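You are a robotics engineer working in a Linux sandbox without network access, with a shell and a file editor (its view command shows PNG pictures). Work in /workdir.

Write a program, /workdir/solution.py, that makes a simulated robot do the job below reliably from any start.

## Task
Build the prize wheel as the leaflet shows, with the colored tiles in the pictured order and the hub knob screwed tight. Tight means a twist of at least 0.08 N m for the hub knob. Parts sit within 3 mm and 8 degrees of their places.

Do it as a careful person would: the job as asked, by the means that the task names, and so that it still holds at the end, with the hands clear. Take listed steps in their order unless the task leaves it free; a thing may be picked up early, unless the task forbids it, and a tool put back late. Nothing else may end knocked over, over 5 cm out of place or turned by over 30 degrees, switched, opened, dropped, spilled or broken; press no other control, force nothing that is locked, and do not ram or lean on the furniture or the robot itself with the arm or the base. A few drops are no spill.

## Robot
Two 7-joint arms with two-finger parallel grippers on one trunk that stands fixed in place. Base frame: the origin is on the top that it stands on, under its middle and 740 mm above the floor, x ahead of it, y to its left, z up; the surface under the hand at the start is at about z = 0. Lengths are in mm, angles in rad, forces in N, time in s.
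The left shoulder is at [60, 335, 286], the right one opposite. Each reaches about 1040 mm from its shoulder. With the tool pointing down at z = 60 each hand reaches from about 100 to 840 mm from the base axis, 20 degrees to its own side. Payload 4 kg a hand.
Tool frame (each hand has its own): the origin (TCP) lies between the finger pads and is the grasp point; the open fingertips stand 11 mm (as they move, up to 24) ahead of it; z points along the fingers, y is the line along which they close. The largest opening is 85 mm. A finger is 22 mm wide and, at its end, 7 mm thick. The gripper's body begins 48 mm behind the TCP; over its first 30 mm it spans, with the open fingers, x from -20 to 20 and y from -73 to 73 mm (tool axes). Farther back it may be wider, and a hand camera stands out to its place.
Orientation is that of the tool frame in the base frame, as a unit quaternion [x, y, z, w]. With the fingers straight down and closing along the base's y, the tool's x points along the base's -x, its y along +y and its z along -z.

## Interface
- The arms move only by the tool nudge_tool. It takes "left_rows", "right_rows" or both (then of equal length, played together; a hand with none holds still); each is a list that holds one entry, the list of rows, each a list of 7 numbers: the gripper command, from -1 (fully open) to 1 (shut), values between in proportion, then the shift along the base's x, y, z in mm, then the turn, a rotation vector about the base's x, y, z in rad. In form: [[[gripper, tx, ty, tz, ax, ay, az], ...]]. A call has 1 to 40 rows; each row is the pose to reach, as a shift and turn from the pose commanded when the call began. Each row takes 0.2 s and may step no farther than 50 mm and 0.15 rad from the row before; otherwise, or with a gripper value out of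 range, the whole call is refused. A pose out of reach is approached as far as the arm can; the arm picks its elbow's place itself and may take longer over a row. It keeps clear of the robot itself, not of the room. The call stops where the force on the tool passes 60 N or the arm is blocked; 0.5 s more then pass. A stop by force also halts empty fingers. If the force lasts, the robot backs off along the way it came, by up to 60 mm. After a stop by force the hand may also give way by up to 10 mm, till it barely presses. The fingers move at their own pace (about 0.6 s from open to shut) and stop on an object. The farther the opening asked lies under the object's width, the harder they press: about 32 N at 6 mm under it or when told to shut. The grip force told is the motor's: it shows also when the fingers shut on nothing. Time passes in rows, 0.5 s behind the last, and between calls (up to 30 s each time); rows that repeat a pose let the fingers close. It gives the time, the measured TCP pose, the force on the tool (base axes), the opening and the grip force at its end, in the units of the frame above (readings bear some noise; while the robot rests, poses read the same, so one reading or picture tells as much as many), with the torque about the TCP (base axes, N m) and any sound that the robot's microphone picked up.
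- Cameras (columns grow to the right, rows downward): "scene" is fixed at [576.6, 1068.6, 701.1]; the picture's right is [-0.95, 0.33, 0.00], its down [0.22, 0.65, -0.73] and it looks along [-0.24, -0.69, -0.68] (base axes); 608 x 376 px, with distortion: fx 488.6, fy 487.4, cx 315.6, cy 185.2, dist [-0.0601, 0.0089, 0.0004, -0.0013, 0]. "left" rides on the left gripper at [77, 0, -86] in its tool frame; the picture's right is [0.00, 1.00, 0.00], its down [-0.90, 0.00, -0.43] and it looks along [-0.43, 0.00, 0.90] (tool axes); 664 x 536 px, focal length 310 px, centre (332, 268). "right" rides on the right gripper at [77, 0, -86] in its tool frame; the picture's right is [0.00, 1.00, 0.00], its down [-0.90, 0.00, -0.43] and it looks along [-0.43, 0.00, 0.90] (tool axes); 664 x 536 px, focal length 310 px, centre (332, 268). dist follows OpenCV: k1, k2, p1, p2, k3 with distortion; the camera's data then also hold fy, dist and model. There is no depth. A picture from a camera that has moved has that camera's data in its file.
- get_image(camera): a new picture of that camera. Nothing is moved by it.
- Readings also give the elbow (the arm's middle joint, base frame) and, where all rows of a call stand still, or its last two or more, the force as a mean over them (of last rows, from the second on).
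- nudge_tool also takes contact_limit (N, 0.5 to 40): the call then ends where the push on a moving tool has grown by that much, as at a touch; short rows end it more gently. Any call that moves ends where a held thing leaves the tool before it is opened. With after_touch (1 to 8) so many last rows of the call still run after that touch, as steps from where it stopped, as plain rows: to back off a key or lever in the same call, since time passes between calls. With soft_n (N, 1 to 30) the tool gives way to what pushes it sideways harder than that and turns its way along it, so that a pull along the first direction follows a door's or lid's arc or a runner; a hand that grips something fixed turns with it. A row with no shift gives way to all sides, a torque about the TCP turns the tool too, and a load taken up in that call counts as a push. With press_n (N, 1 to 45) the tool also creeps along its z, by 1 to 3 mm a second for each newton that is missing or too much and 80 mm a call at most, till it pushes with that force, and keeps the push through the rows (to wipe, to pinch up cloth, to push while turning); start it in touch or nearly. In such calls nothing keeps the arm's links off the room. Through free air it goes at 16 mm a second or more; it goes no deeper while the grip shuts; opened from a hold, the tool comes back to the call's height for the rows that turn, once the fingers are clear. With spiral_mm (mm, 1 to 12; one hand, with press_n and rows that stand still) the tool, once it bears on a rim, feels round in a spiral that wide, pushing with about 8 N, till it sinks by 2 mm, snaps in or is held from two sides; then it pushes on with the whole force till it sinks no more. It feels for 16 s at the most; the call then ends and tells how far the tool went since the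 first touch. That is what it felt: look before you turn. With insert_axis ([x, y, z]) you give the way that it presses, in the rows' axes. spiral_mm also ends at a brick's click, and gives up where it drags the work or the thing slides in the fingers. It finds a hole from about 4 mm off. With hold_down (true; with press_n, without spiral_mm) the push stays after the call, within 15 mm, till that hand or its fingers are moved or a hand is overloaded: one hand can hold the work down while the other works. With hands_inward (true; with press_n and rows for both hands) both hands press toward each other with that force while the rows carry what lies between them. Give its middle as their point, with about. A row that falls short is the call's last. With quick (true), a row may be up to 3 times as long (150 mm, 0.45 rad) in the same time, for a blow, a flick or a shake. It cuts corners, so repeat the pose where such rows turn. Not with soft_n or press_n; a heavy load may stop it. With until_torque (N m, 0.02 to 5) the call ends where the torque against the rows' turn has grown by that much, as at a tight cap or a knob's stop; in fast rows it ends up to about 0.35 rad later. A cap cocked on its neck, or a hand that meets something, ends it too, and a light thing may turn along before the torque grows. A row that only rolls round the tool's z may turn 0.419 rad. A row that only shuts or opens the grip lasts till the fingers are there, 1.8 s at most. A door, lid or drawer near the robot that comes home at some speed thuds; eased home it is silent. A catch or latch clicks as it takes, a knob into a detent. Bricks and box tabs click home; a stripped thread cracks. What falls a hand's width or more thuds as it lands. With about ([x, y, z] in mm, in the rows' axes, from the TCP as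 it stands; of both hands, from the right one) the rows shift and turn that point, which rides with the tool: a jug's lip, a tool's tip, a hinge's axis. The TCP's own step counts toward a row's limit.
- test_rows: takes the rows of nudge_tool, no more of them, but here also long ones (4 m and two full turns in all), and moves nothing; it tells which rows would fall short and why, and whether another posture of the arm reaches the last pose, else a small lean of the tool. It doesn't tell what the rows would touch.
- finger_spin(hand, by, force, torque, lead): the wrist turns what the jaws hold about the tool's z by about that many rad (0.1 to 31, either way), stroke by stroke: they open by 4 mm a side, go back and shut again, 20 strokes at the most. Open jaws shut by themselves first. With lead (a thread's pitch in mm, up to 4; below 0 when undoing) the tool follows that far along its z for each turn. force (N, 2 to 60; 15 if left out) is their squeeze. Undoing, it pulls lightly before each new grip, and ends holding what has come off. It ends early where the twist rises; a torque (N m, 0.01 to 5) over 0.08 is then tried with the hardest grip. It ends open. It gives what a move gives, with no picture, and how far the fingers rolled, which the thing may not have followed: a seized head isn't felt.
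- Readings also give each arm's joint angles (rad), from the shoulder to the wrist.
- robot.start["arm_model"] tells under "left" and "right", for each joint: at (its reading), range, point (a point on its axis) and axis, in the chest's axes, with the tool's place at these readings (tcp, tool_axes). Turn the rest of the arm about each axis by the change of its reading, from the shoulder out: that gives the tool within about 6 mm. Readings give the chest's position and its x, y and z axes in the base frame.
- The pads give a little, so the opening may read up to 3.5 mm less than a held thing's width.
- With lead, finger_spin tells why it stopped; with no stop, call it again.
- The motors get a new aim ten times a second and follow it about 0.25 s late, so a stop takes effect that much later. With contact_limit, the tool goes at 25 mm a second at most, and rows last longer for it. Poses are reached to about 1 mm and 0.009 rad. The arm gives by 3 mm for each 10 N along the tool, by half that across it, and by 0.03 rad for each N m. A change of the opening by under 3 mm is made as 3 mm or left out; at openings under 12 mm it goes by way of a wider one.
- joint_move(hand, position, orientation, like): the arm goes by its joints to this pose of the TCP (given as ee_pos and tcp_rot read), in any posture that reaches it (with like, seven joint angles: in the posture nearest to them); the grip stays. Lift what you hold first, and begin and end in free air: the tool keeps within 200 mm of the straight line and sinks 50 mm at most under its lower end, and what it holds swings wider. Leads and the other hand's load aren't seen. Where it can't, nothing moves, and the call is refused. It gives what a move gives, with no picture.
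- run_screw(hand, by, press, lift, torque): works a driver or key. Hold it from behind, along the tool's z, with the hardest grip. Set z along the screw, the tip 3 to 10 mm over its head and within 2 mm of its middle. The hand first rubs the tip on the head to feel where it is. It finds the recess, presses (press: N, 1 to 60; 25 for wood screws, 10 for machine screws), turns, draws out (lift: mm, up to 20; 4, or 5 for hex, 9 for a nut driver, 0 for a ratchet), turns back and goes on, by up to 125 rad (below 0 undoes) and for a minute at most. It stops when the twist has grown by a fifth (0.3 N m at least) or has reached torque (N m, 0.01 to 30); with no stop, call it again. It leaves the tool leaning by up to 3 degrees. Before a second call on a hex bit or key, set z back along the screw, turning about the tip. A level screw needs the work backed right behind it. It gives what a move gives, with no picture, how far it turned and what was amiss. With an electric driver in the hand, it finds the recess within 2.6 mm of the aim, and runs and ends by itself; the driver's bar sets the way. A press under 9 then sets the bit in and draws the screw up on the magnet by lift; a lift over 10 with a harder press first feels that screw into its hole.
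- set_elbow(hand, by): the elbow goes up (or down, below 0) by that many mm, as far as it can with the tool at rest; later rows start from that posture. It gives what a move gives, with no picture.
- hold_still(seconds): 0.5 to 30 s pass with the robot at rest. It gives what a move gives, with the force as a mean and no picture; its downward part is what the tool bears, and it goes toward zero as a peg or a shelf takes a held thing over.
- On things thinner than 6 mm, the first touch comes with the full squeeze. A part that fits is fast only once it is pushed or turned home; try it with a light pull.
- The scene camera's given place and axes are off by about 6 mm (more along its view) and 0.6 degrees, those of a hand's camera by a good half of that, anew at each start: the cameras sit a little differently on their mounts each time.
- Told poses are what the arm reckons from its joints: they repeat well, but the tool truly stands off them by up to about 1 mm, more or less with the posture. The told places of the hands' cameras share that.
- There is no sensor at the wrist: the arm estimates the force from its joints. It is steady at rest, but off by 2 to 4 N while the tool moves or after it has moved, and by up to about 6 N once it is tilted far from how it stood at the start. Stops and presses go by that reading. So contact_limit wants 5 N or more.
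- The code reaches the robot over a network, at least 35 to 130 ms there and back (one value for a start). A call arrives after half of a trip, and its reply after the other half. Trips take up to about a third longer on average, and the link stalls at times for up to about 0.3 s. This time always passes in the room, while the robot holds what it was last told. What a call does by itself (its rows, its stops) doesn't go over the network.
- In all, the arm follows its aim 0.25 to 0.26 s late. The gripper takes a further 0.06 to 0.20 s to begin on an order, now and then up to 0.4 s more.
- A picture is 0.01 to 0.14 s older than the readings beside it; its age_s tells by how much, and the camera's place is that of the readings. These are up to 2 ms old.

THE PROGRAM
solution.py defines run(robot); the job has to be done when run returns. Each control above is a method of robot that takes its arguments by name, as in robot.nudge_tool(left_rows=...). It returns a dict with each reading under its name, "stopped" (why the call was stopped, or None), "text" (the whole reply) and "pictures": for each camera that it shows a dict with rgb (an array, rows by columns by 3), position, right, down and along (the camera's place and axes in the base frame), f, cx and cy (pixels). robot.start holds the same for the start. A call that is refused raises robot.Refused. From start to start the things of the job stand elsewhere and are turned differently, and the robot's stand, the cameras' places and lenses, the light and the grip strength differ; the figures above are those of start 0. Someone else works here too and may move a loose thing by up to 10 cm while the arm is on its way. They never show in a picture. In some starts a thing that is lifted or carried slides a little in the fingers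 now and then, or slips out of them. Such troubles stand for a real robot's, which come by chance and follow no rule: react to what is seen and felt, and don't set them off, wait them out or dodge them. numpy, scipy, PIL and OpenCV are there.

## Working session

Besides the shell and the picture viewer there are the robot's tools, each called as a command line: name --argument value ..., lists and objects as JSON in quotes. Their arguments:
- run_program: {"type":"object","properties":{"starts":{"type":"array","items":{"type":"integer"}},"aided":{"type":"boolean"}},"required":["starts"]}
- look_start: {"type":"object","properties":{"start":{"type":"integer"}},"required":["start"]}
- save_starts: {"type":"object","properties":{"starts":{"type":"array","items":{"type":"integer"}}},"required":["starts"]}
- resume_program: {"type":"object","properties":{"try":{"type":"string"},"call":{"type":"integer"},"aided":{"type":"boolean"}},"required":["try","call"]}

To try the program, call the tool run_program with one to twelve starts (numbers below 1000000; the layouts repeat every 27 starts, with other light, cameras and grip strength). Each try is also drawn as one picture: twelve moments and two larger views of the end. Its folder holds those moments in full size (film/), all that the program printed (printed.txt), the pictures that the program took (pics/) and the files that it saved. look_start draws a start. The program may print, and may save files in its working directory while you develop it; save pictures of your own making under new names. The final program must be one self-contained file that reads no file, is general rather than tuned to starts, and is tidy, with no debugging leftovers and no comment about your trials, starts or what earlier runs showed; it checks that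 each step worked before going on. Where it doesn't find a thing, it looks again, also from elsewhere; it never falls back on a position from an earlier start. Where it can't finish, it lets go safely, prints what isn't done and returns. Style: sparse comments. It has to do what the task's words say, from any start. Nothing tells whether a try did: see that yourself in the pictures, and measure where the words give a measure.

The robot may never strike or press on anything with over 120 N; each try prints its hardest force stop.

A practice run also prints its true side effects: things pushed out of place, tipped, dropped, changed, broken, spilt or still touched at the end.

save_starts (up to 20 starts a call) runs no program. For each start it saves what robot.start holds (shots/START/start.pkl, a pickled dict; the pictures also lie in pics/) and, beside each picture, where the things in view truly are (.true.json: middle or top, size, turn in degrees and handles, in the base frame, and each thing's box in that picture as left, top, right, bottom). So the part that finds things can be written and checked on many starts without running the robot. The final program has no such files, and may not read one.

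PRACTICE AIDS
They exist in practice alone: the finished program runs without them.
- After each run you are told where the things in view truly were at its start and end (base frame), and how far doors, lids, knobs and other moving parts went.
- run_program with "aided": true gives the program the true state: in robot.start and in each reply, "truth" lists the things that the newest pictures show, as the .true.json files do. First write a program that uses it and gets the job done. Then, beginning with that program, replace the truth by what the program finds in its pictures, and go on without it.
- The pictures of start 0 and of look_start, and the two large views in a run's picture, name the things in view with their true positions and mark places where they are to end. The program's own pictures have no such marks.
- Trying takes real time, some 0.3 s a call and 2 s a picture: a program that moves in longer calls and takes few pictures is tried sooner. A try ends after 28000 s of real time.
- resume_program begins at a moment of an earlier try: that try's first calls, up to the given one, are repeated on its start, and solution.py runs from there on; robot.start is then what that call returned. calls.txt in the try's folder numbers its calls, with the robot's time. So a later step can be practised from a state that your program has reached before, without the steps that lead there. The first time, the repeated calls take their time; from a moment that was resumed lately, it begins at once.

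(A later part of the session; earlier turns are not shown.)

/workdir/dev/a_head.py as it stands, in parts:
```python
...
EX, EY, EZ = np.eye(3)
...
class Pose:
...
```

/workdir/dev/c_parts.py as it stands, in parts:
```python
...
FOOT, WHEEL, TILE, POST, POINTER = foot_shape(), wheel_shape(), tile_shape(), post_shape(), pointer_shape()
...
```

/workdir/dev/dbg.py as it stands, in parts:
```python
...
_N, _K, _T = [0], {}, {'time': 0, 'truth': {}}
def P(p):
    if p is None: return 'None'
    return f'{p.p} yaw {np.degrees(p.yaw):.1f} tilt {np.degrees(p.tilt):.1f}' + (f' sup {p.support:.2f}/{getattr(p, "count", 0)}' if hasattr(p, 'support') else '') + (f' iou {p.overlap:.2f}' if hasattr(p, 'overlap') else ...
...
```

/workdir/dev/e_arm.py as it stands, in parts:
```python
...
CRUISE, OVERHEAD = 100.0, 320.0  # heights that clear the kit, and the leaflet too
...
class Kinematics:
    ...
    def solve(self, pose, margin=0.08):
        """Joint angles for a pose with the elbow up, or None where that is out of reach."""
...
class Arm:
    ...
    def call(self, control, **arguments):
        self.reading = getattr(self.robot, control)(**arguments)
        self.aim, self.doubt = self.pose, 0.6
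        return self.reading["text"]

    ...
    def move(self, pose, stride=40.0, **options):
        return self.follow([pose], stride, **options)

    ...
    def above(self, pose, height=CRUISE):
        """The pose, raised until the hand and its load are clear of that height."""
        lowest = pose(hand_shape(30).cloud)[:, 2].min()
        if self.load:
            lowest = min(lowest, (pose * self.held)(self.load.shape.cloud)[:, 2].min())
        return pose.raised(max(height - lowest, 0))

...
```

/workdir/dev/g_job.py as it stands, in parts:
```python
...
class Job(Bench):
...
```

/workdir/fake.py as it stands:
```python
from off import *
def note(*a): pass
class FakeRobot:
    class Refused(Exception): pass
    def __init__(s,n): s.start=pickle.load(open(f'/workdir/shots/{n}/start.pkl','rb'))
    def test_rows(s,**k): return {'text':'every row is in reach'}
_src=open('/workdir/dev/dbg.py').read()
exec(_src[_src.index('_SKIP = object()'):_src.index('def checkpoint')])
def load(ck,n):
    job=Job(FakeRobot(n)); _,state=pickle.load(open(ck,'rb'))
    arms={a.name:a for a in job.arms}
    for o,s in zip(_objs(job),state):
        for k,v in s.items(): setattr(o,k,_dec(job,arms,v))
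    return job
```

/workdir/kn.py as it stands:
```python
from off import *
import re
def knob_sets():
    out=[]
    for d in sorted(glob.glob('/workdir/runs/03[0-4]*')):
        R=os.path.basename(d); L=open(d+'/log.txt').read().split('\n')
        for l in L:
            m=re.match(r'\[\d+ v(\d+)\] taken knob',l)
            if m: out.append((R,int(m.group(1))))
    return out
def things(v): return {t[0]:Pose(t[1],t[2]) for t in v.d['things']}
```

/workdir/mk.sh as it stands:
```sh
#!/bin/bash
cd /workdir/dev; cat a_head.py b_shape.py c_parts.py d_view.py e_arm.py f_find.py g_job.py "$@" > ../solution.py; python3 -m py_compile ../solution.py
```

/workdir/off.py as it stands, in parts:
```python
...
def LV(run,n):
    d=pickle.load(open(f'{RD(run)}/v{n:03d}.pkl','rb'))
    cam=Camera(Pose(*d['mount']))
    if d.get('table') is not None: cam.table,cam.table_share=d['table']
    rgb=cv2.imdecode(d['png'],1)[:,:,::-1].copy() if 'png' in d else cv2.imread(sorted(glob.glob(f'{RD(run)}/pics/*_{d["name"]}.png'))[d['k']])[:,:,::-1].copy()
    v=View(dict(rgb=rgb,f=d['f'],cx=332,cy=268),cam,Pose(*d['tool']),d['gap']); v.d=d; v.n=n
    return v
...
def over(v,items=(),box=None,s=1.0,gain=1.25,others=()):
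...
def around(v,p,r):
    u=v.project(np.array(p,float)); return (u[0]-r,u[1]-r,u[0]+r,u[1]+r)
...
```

View /workdir/v/a.png

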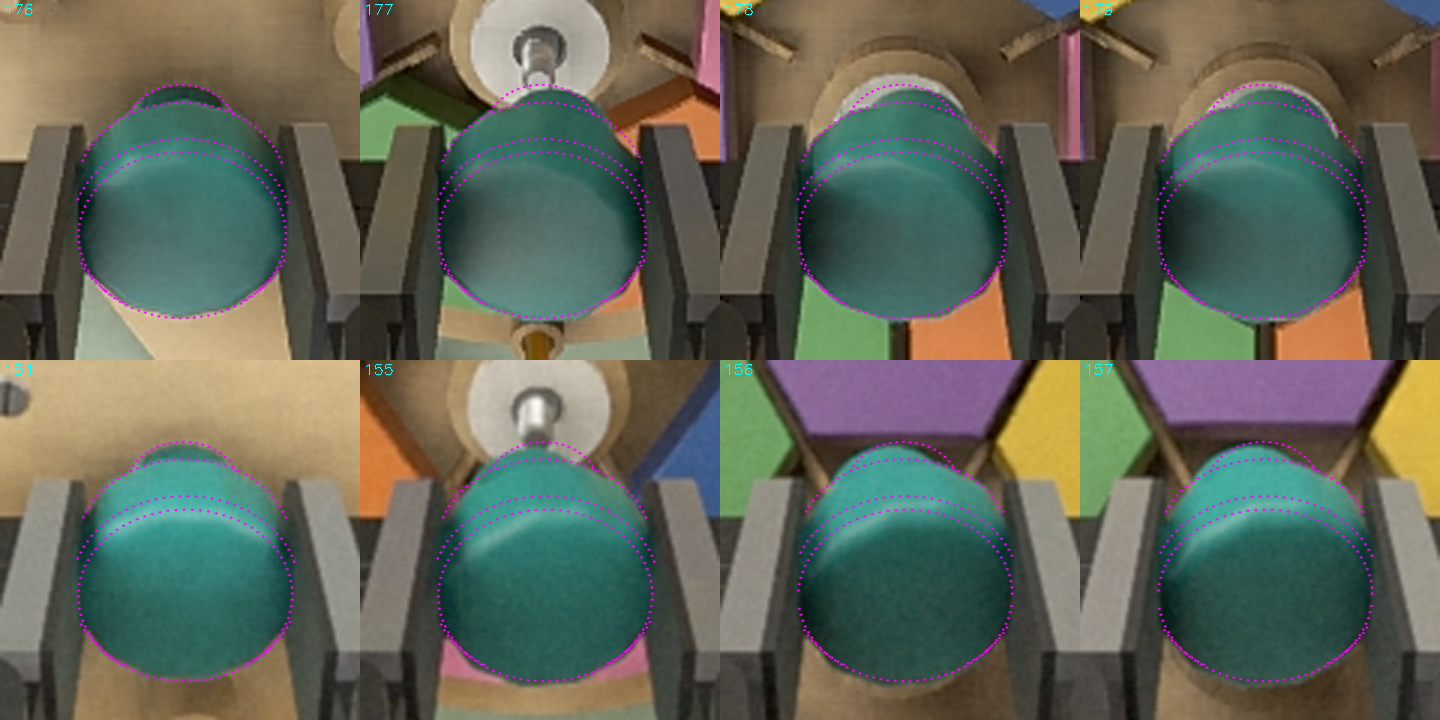

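```bash
cd /workdir; cat > v1.py <<'EOF'
from kn import *
ims=[]
for n in (184,185,186,187,190,191):
    w=LV('034_start99',n); th=things(w); h=w.d['held']; kp=w.tool*Pose(h[1],h[2]) if h else th['pointer']
    ims.append(cv2.resize(over(w,[(POINTER,kp)] if n<188 else [],around(w,th['post'].p+EZ*30+[10,10,0],110),2),(400,400)))
cv2.imwrite('v/a.png',np.vstack([np.hstack(ims[:3]),np.hstack(ims[3:])]))
EOF
python3 v1.py; sed -n '/CHECKPOINT.*bearing/,/CHECKPOINT.*wheel/p' runs/034_start105/log.txt | grep -v "confirm\|held" | cut -c1-140; grep -A3 "912 v189" runs/034_start101/log.txt | cut -c1-420 | head -5; sed -n '/1039 v195/,$p' runs/034_start99/log.txt | grep -v "confirm\|held\|inspect" | cut -c1-140 | head -20
```

```text
[124 v20] CHECKPOINT 66 bearing
[124 v20] plan bearing 3.18 [-3.94  0.   22.34] yaw -0.0 tilt 170.0 22
[136 v23] taken bearing [436.68 672.3   15.94] yaw 44.1 tilt 24.5 sup 0.63/215 [-0.02 -0.04 -0.08]
[138 v23] TROUBLE a pose is out of reach
[138 v23] TROUBLE a pose is out of reach
[138 v23]     unreachable [399.75 346.05  43.06] yaw -15.4 tilt 170.0 [-0.35  1.07  0.95  1.3  -0.81  1.46  0.54] None Trouble('a pose is ou
[148 v25] touch bearing [ 0.2  -0.13 42.04] [-0.7, -1.8, 2.7]
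[150 v25] press bearing 7 [ 0.2  -0.13 41.94] [-1.9, -1.5, 8.0]
[150 v26] in bearing True [-0.27  0.24 42.31] yaw -0.1 tilt 0.0
[156 v28] inspect bearing 0.64 1.00 [ 0.41  0.31 42.56] 0.17
[164 v28] tamp bearing 12 [ 0.69 -0.45 39.99] [-2.4, -1.2, 11.6]
[166 v28] tamp bearing 18 [ 1.19 -0.85 36.59] [-3.0, -1.5, 17.0]
[168 v28] tamp bearing 24 [ 1.09 -0.85 24.99] [-1.2, -1.6, 16.7]
[171 v28] tamp bearing 24 [ 1.09 -0.85 14.29] [-2.5, -3.0, 18.2]
[173 v28] tamp bearing 24 [ 1.09 -0.75  4.29] [-3.5, -2.1, 18.6]
[175 v28] tamp bearing 24 [ 1.09 -0.75  0.39] [-4.2, -2.8, 24.3]
[177 v28]     left nudge_tool {'press_n': 30} F [-0.1, -0.9, 3.3] gap 10.50 ['stopped in row 7 (left hand): the force on the tool passed its
[177 v28] tamp bearing 30 [ 1.09 -0.55  0.79] [-0.1, -0.9, 3.3]
[184 v30] inspect bearing 0.69 1.00 [ 1.11 -0.34  2.18] 0.14
[184 v30] CHECKPOINT 108 wheel
[912 v189]     left nudge_tool {} F [-1.5, 1.6, 1.9] gap 85.30 ['left hand out of reach, approached as far as the arm can: row 7 (row 7: joint 4 at its end (1 is at the shoulder); short by 40.0 mm and 0.07 rad)']
[912 v189] TROUBLE the arm did not get there
[912 v189] recognise knob False [519.03 492.12  15.43] yaw -102.0 tilt 97.3
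[912 v189]     unreachable [560.79 542.46 135.  ] yaw 131.5 tilt 180.0 [-0.31  1.36 -0.91  0.02 -2.23 -1.77  2.71] [-0.4   0.71  0.    1.4   0.    1.03 -1.89] left hand would fall short: row 2, 3, 4, 5, 6, 7, 8, 9, 10, 11, 12, 13, 14, 15, 16, 17, 18, 19 (row 2: joint 4 at its end (1 is at the shoulder); short by 50.0 mm and 0.192 rad; another posture of the arm reaches the last pose)
[912 v189]     unreachable [580.3  514.59 135.  ] yaw 101.5 tilt 180.0 [-0.31  1.36 -0.91  0.02 -2.23 -1.77  2.71] [-0.34  0.73  0.    1.36  0.    1.05 -1.43] left hand would fall short: row 2, 3, 4, 5, 6, 7, 8, 9, 10, 11, 12, 13, 14, 15, 16, 17, 18, 19 (row 2: joint 4 at its end (1 is at the shoulder); short by 50.0 mm and 0.157 rad; another posture of the arm reaches the last pose)
[1039 v195] CHECKPOINT 640 post
[1047 v197] recognise pointer True [312.63 270.3   80.71] yaw -134.9 tilt 5.4
[1047 v197] plan pointer 0.07 [ 0.    0.   19.98] yaw -0.0 tilt 180.0 24
[1056 v200] taken pointer [312.07 269.58  82.04] yaw -135.2 tilt 6.0 sup 0.92/179 [ 0.43 -0.03  0.16]
[1072 v203] recognise post True [312.43 269.4   45.3 ] yaw -135.0 tilt 0.0
[1080 v203] tamp post 12 [ 0.49 -0.04  1.31] [-0.3, 0.6, 10.5]
[1082 v203] tamp post 18 [ 0.79 -0.34  1.41] [-1.4, 0.8, 16.4]
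[1084 v203] tamp post 24 [ 1.29 -0.84  1.21] [-0.8, 1.7, 24.6]
[1086 v203] tamp post 30 [ 1.79 -1.34  1.21] [-1.7, 1.6, 31.1]
[1089 v203] tamp post 36 [ 1.89 -1.54  1.31] [-4.6, 2.5, 37.3]
[1091 v203] tamp post 42 [ 1.79 -1.34  1.21] [-5.8, 1.4, 40.2]
[1093 v203] tamp post 45 [ 1.99 -1.54  1.21] [-5.7, 1.5, 44.1]
[1100 v205] CHECKPOINT 686 pointer
[1105 v207] recognise pointer True [273.32 129.21   5.9 ] yaw -150.0 tilt 0.0
[1105 v207] plan pointer 0.29 [ 0.    0.   19.98] yaw -0.0 tilt 180.0 24
[1113 v210] taken pointer [273.49 129.     6.39] yaw -149.8 tilt 0.2 sup 0.89/161 [-0.41 -0.01  0.04]
[1123 v212] touch pointer [ 0.42 -0.48  0.28] [0.9, 0.8, 1.7]
[1125 v212] press pointer 10 [ 0.42 -0.88  0.08] [0.1, 0.5, 10.1]
[1125 v213] in pointer True [0.05 0.69 0.39] yaw -0.1 tilt 0.2
[1135 v217] plan peg 0.05 [ 0.    0.   31.29] yaw -120.0 tilt 180.0 9.60
```

View /workdir/v/a.png

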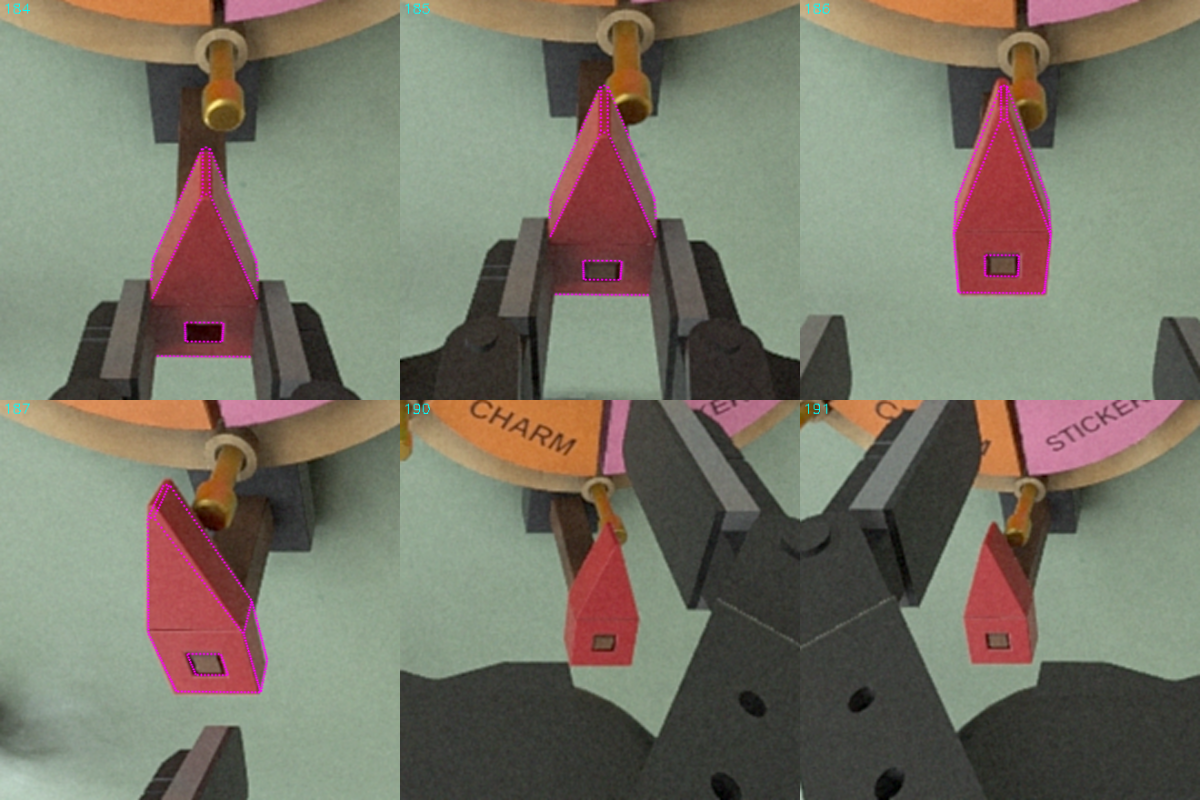

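```bash
cd /workdir; grep "unreachable" runs/034_start101/log.txt | awk '{print $1,$2}' | uniq -c | head -20; grep "unreachable" runs/034_start101/log.txt | sed -n '1p;30p' | cut -c1-400;  grep "848 v186.*unreachable" runs/034_start101/log.txt | sed -n '1p;8p' | cut -c1-420; grep -c unreachable runs/034*/log.txt; python3 - <<'EOF'
from fake import *
j=Job(FakeRobot(0)); print(j.arm.kin.limits.T, j.arm.kin.upper, j.arm.kin.fore, j.arm.kin.hand)
for n in range(181,187):
    v=LV('034_start101',n); print(n,P(v.tool),j.arm.kin.solve(v.tool,0))
EOF
```

```text
      1 [99 v11]
     35 [115 v13]
     37 [154 v21]
      2 [181 v26]
     12 [848 v186]
     30 [868 v186]
     12 [881 v188]
    220 [912 v189]
    312 [938 v189]
    312 [973 v189]
    312 [1009 v189]
[99 v11]     unreachable [202.55 480.67 135.  ] yaw -156.9 tilt 180.0 [-2.05  0.29 -1.57  2.53  0.47  0.67 -1.9 ] [-0.82  0.08  0.    2.47  0.    0.59 -2.73] left hand would fall short: row 4, 5, 6, 7, 8, 9 (row 4: joint 4 at its end (1 is at the shoulder); short by 4.0 mm and 0.07 rad; another posture of the arm reaches the last pose)
[115 v13]     unreachable [254.29  53.63 135.  ] yaw 83.2 tilt 180.0 [-1.1   1.2  -1.96  2.37  1.04  1.55  1.4 ] [ 0.95  0.33  0.    2.11  0.    0.7  -2.41] left hand would fall short: row 6, 7, 8, 9, 10, 11, 12, 13 (row 6: joint 4 at its end (1 is at the shoulder); short by 13.0 mm and 0.14 rad; another posture of the arm reaches the last pose)
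[848 v186]     unreachable [533.47 491.69  28.86] yaw 0.4 tilt 152.7 [-0.89  0.74 -0.7   1.56 -2.62 -1.04  0.04] [-0.26  1.1   0.    1.06  0.12  1.45  0.21] left hand would fall short: row 5, 6, 7, 8, 9, 10, 11, 12, 13, 14, 15, 16, 17, 18 (row 5: joint 4 at its end (1 is at the shoulder); short by 14.0 mm and 0.035 rad; another posture of the arm reaches the last pose)
[848 v186]     unreachable [538.36 491.72  26.33] yaw 0.4 tilt 152.7 [-0.89  0.74 -0.7   1.56 -2.62 -1.04  0.04] [-0.26  1.11  0.    1.03  0.12  1.46  0.21] left hand would fall short: row 5, 6, 7, 8, 9, 10, 11, 12, 13, 14, 15, 16, 17, 18 (row 5: joint 4 at its end (1 is at the shoulder); short by 17.0 mm and 0.052 rad; another posture of the arm reaches the last pose)
runs/034_start101/log.txt:1285
runs/034_start105/log.txt:1
runs/034_start84/log.txt:6
runs/034_start87/log.txt:14
runs/034_start92/log.txt:4
runs/034_start99/log.txt:1
[[-3.05 -2.2  -3.05  0.03 -3.05 -2.04 -3.05]
 [ 3.05  2.2   3.05  2.53  3.05  2.04  3.05]] 420.81636137393707 314.45772370860914 309.50008077543373
181 [455.05 314.37 118.05] yaw -110.4 tilt 119.9 [-0.46  0.98  0.    1.51 -0.65  1.56  2.71]
182 [455.36 314.81 111.  ] yaw -109.4 tilt 119.2 [-0.46  1.    0.    1.5  -0.65  1.56  2.71]
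183 [456.38 315.31  78.9 ] yaw -109.4 tilt 119.2 [-0.46  1.06  0.    1.48 -0.65  1.52  2.74]
184 [488.34 492.72  43.71] yaw 179.8 tilt 140.1 [-0.62  0.74  0.    2.41 -2.54  0.71  0.02]
185 [503.65 426.51 134.67] yaw 179.7 tilt 179.7 [-0.22  0.54  0.    1.74 -0.01  0.87 -2.91]
186 [504.56 557.29 134.87] yaw -180.0 tilt 179.9 [-0.48  0.62  0.    1.57  0.    0.95 -2.67]
```

```bash
cd /workdir; awk '$2>838 && $2<850' runs/034_start101/calls.txt | grep -v test_rows; cat > dev/z1.py <<'EOF'
def run(robot):
    arm = Arm(robot, 'left')
    print(arm.joints, P(arm.pose))
    arm.move(arm.above(arm.aim, OVERHEAD + 50))
    print(arm.joints, P(arm.pose))
    q = arm.kin.solve(arm.aim); print(q)
    try:
        t0 = arm.reading['time']
        t = arm.call('joint_move', hand='left', position=arm.aim.p.tolist(), orientation=Rot.from_matrix(arm.aim.R).as_quat().tolist(), like=q.tolist())
        print(t, arm.reading['time'] - t0)
    except robot.Refused as e: print('refused', e)
    print(arm.joints, P(arm.pose))
_T['job']=None
EOF
./mk.sh dbg.py z1.py
```

```text
745 840.2 s nudge_tool
748 842.8 s nudge_tool
749 842.8 s get_image
750 847.7 s nudge_tool
751 847.7 s get_image
```

resume_program --try "034_start101" --call 751

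```text
start 101: the program ran to its end; ended at 867 s after 2 calls; force stops 0; side effects: none; picture: runs/035_start101/film.png
truly, at the start (base frame, mm): prize wheel foot middle [394.0, 304.0, 36.0], turned -134.0 degrees; ball bearing middle [440.0, 670.0, 15.0], turned -147.0 degrees; wooden wheel middle [563.0, 496.0, 16.0], turned -136.0 degrees; prize tile middle [326.0, 112.0, 7.0], turned -131.0 degrees; brass peg middle [470.0, 647.0, 27.0], turned -135.0 degrees; prize tile middle [148.0, 281.0, 7.0], turned -115.0 degrees; brass peg middle [442.0, 619.0, 27.0], turned -135.0 degrees; prize tile middle [124.0, 115.0, 7.0], turned -147.0 degrees; brass peg middle [414.0, 590.0, 27.0], turned -135.0 degrees; prize tile middle [196.0, 31.0, 7.0], turned -106.0 degrees; brass peg middle [385.0, 562.0, 27.0], turned -135.0 degrees; prize tile middle [277.0, 171.0, 7.0], turned -128.0 degrees; brass peg middle [357.0, 534.0, 27.0], turned -135.0 degrees; prize tile middle [57.0, 197.0, 7.0], turned -110.0 degrees; brass peg middle [329.0, 506.0, 27.0], turned -135.0 degrees; nylon washer middle [391.0, 627.0, 17.0], turned -135.0 degrees
truly, at the end (base frame, mm): prize wheel foot middle [393.0, 304.0, 36.0], turned -134.0 degrees; wooden wheel middle [417.0, 329.0, 41.0], turned -120.0 degrees; prize tile middle [418.0, 269.0, 36.0], turned 1.0 degrees; brass peg middle [325.0, 329.0, 49.0], turned -134.0 degrees; prize tile middle [468.0, 300.0, 36.0], turned 60.0 degrees; brass peg middle [371.0, 409.0, 49.0], turned -150.0 degrees; prize tile middle [468.0, 359.0, 37.0], turned 121.0 degrees; brass peg middle [463.0, 409.0, 49.0], turned -150.0 degrees; prize tile middle [417.0, 388.0, 37.0], turned -180.0 degrees; brass peg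 middle [510.0, 330.0, 49.0], turned -151.0 degrees; prize tile middle [366.0, 358.0, 37.0], turned -120.0 degrees; brass peg middle [464.0, 249.0, 49.0], turned 178.0 degrees; prize tile middle [366.0, 299.0, 37.0], turned -60.0 degrees; brass peg middle [371.0, 249.0, 49.0], turned -151.0 degrees; nylon washer middle [417.0, 329.0, 59.0], turned 85.0 degrees; pointer post middle [231.0, 440.0, 44.0], turned -135.0 degrees
[-0.89  0.74 -0.7   1.56 -2.62 -1.04  0.04] [503.9 557.1 134.8] yaw 180.0 tilt 179.9
[-0.84  0.56 -0.79  0.96 -2.75 -1.75  0.21] [504.4 556.6 394.1] yaw 180.0 tilt 180.0
[-0.47  0.46  0.    0.98  0.    1.7  -2.67]
time: 867.1
left_ee_pos: [504.4, 556.5, 393.6]
left_tcp_rot: [0.002, 1.0, 0.002, 0.001]
left_ft_force: [-0.3, 1.4, 3.2]
left_torque: [-0.14, -0.01, -0.17]
left_finger_gap: 85.3
left_gripper_force: 0.1
left_joint angles: [-0.464, 0.457, 0.014, 0.986, -0.002, 1.695, -2.662]
left_elbow: [224.1, 418.1, 663.1]
right_ee_pos: [260.0, -249.5, 349.7]
right_tcp_rot: [0.982, 0.188, 0.002, -0.001]
right_ft_force: [0.9, 1.9, 0.2]
right_torque: [-0.35, 0.19, 0.03]
right_finger_gap: 85.3
right_gripper_force: 0.0
right_joint angles: [0.728, -0.253, 0.253, 1.927, 0.061, 1.456, -0.11]
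right_elbow: [-14.0, -403.0, 693.9]
chest position: [-0.1, 0.1, 285.8]
chest axes: [[1.0, 0.0, 0.0], [0.0, 1.0, 0.0], [0.0, 0.0, 1.0]] 17.200000000000045
[-0.46  0.46  0.01  0.99 -0.    1.7  -2.66] [504.4 556.5 393.6] yaw 179.8 tilt 179.7
```

```bash
cd /workdir; for d in runs/030* runs/034*; do echo "== $d $(grep -c TROUBLE $d/log.txt)"; awk '/ held /{ n=NF; line=$0; sub(/.* held /,"",line); split(line,a,"["); m=split(a[1],b," "); if (b[m]-b[m-1]>0.15 && b[m]>0.6 && line !~ /knob/) print $1,$2,line }' $d/log.txt | cut -c1-120 | head -8; grep "not where\|slipped\|missed\|in the way\|go in" $d/log.txt | head -5; done; grep -n "unreachable" runs/034_start87/log.txt | cut -c1-330 | sed -n '1p;8p'
```

```text
== runs/030_start1 12
[146 v31] wheel 0.54 0.83 [ 0.01  0.03 -0.02] [ 0.02 -0.07  8.18]
[204 v45] pink tile 0.79 0.97 [-0.21 -0.06 -0.36] [ 0.13  1.46 -0.03]
[234 v53] blue tile 0.76 0.98 [-0.19 -0.01 -0.54] [0.02 1.78 0.16]
[266 v61] yellow tile 0.78 0.99 [-0.17  0.02 -0.43] [-0.02  1.45  0.23]
[548 v147] washer 0.25 0.70 [-0.05 -0.   -1.79] [ 0.02 -0.06 -0.  ]
[934 v220] pointer 0.73 0.88 [-0.22  0.19  0.57] [ 0.02 -2.56 -0.44]
[312 v75] TROUBLE the green tile is not where it was
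[792 v169] TROUBLE the post is not where it was
[797 v172] TROUBLE the post is not where it was
[827 v181] TROUBLE the post is not where it was
[833 v184] TROUBLE the post is not where it was
== runs/030_start19 10
[184 v35] wheel 0.59 0.82 [-0.3  -0.06 -0.07] [ 0.22  0.07 -1.45]
[263 v55] blue tile 0.73 0.95 [-0.22 -0.02 -0.34] [-0.04  1.59  0.13]
== runs/030_start2 4
[141 v33] wheel 0.12 0.84 [-1.73  0.08 -0.32] [-0.07 -0.19  7.8 ]
[324 v81] purple tile 0.70 0.87 [-0.12 -0.08 -0.54] [ 0.1   1.48 -0.01]
[406 v103] orange tile 0.58 0.97 [-0.21  0.23 -0.45] [-0.18  1.53 -0.23]
[250 v61] TROUBLE the yellow tile is not where it was
[842 v182] TROUBLE the post is not where it was
[895 v201] TROUBLE the pointer is not where it was
== runs/030_start4 11
[170 v32] wheel 0.58 0.86 [ 0.04 -0.01  0.32] [-0.05  0.03  7.39]
[263 v54] blue tile 0.75 0.99 [-0.18  0.15 -0.5 ] [-0.03  1.6   0.35]
[382 v84] green tile 0.72 0.97 [-0.27  0.18 -0.38] [-0.11  1.06  0.18]
== runs/030_start8 0
[162 v32] wheel 0.62 0.88 [-0.05  0.    0.03] [-0.04  0.04 -8.09]
[201 v40] pink tile 0.66 0.87 [-0.21  0.04 -0.31] [-0.15  1.57 -0.01]
[207 v42] pink tile 0.72 0.92 [ 0.06 -0.03  0.61] [ 0.05 -1.49 -0.1 ]
[256 v54] blue tile 0.49 0.68 [-0.35 -0.49 -1.8 ] [-0.09  2.25 -0.13]
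[406 v92] orange tile 0.57 0.75 [-0.27  0.04 -0.67] [0.03 1.04 0.12]
== runs/034_start101 14
[244 v37] wheel 0.48 0.77 [ 0.06 -0.01  0.07] [ 0.01 -0.03 -7.85]
[338 v59] blue tile 0.75 0.96 [-0.14  0.1  -0.59] [-0.05  1.77  0.1 ]
[373 v67] yellow tile 0.68 0.94 [ 0.22 -0.02  1.69] [0.22 1.95 0.21]
[401 v75] purple tile 0.75 0.91 [-0.15 -0.1  -0.29] [ 0.15  1.18 -0.09]
[608 v139] peg 0.55 0.79 [ 0.09 -0.08  5.22] [ 0.1  0.  -0. ]
== runs/034_start105 3
[196 v34] wheel 0.60 0.87 [ 0.03  0.02 -0.02] [ 0.   -0.07  8.1 ]
[241 v44] pink tile 0.68 0.95 [ 0.03 -0.02  0.8 ] [ 0.04 -1.99 -0.07]
[294 v56] blue tile 0.77 0.96 [-0.19  0.07 -0.63] [-0.05  2.05  0.14]
[331 v64] yellow tile 0.77 0.96 [-0.16  0.04 -0.24] [0.06 1.21 0.15]
[574 v134] peg 0.53 0.74 [-0.06 -0.08 -3.42] [ 0.11  0.   -0.  ]
[1123 v222] pointer 0.53 0.85 [-0.12 -0.03  2.12] [ 0.01 -3.81 -0.26]
[1146 v230] pointer 0.62 0.86 [-0.28 -0.07  0.74] [  0.07 -10.14   0.53]
[1176 v240] pointer 0.61 0.76 [-0.45 -0.09  0.6 ] [ 0.03 -3.67 -0.21]
[680 v160] TROUBLE the fingers missed the washer
== runs/034_start84 2
[199 v36] wheel 0.54 0.86 [-0.03  0.01 -0.03] [-0.01 -0.02  8.17]
[427 v100] green tile 0.74 0.95 [-0.17  0.19 -0.4 ] [-0.08  1.31  0.14]
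[476 v113] orange tile 0.59 0.75 [-0.22  0.07 -0.55] [0.07 0.98 0.15]
[1082 v231] pointer 0.74 0.94 [-0.37 -0.1   0.97] [  0.3  -10.06   0.4 ]
[1131 v249] pointer 0.77 0.93 [-0.34 -0.12  0.64] [  0.35 -10.06   0.36]
[446 v106] TROUBLE the orange tile is not where it was
== runs/034_start87 2
[196 v35] wheel 0.54 0.83 [-0.08 -0.07  0.16] [-0.   -0.03  7.12]
[240 v43] pink tile 0.67 0.91 [-0.35 -0.03 -0.51] [-0.17  2.01  0.1 ]
[296 v57] blue tile 0.74 0.96 [-0.14  0.1  -0.62] [0.01 1.94 0.08]
[336 v65] yellow tile 0.73 0.93 [-0.18  0.06 -0.57] [0.13 1.39 0.26]
[419 v87] green tile 0.65 0.91 [-0.26  0.07 -0.64] [-0.    1.53  0.06]
== runs/034_start92 12
[234 v45] wheel 0.58 0.85 [-0.06  0.01  0.03] [0.04 0.04 7.63]
[246 v47] wheel 0.11 0.86 [-0.16  0.08  4.33] [-0.13 -0.09 -0.12]
[328 v67] blue tile 0.76 0.97 [-0.22  0.1  -0.69] [-0.08  2.13  0.13]
[482 v105] orange tile 0.56 0.81 [-0.22  0.11 -0.44] [-0.11  2.01 -0.1 ]
[196 v34] TROUBLE the wheel is not where it was
[216 v39] TROUBLE the wheel slipped out
[508 v112] TROUBLE the peg slipped out
[880 v198] TROUBLE the peg is not where it was
== runs/034_start99 0
[204 v33] wheel 0.59 0.87 [0.07 0.03 0.11] [-0.05  0.12 -8.12]
[250 v43] pink tile 0.70 0.96 [ 0.03 -0.03  0.98] [ 0.04 -2.16  0.04]
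[305 v55] blue tile 0.76 0.97 [-0.14  0.05 -0.74] [-0.04  1.9   0.11]
[342 v63] yellow tile 0.79 0.99 [-0.18  0.06 -0.52] [0.11 1.4  0.21]
[516 v111] peg 0.64 0.81 [-0.09  0.06 -2.44] [-0.1 -0.   0. ]
[1180 v232] pointer 0.76 0.91 [-0.21 -0.07  0.38] [ 0.37 -7.45  0.23]
13:[99 v11]     unreachable [257.41 332.09 135.  ] yaw 169.3 tilt 180.0 [-2.06  0.29 -1.58  2.53  0.47  0.67 -1.83] [-0.02  0.05  0.    2.5  -0.    0.59 -2.94] left hand would fall short: row 3, 4, 5, 6, 7, 8, 9, 10, 11, 12, 13 (row 3: joint 4 at its end (1 is at the shoulder); short by 7.0 mm and 0.052 rad; another posture of t
27:[116 v17]     unreachable [-59.76 241.4  135.  ] yaw -160.6 tilt 159.9 [-1.24  0.87 -1.62  2.4   0.65  1.19 -1.23] [2.62 0.22 0.   2.39 0.08 0.88 0.12] left hand would fall short: row 5, 6, 7, 8, 9, 10, 11, 12, 13, 14, 15, 16, 17, 18, 19, 20, 21, 22 (row 5: joint 4 at its end (1 is at the shoulder); short by 15.0 mm and 0.175
```

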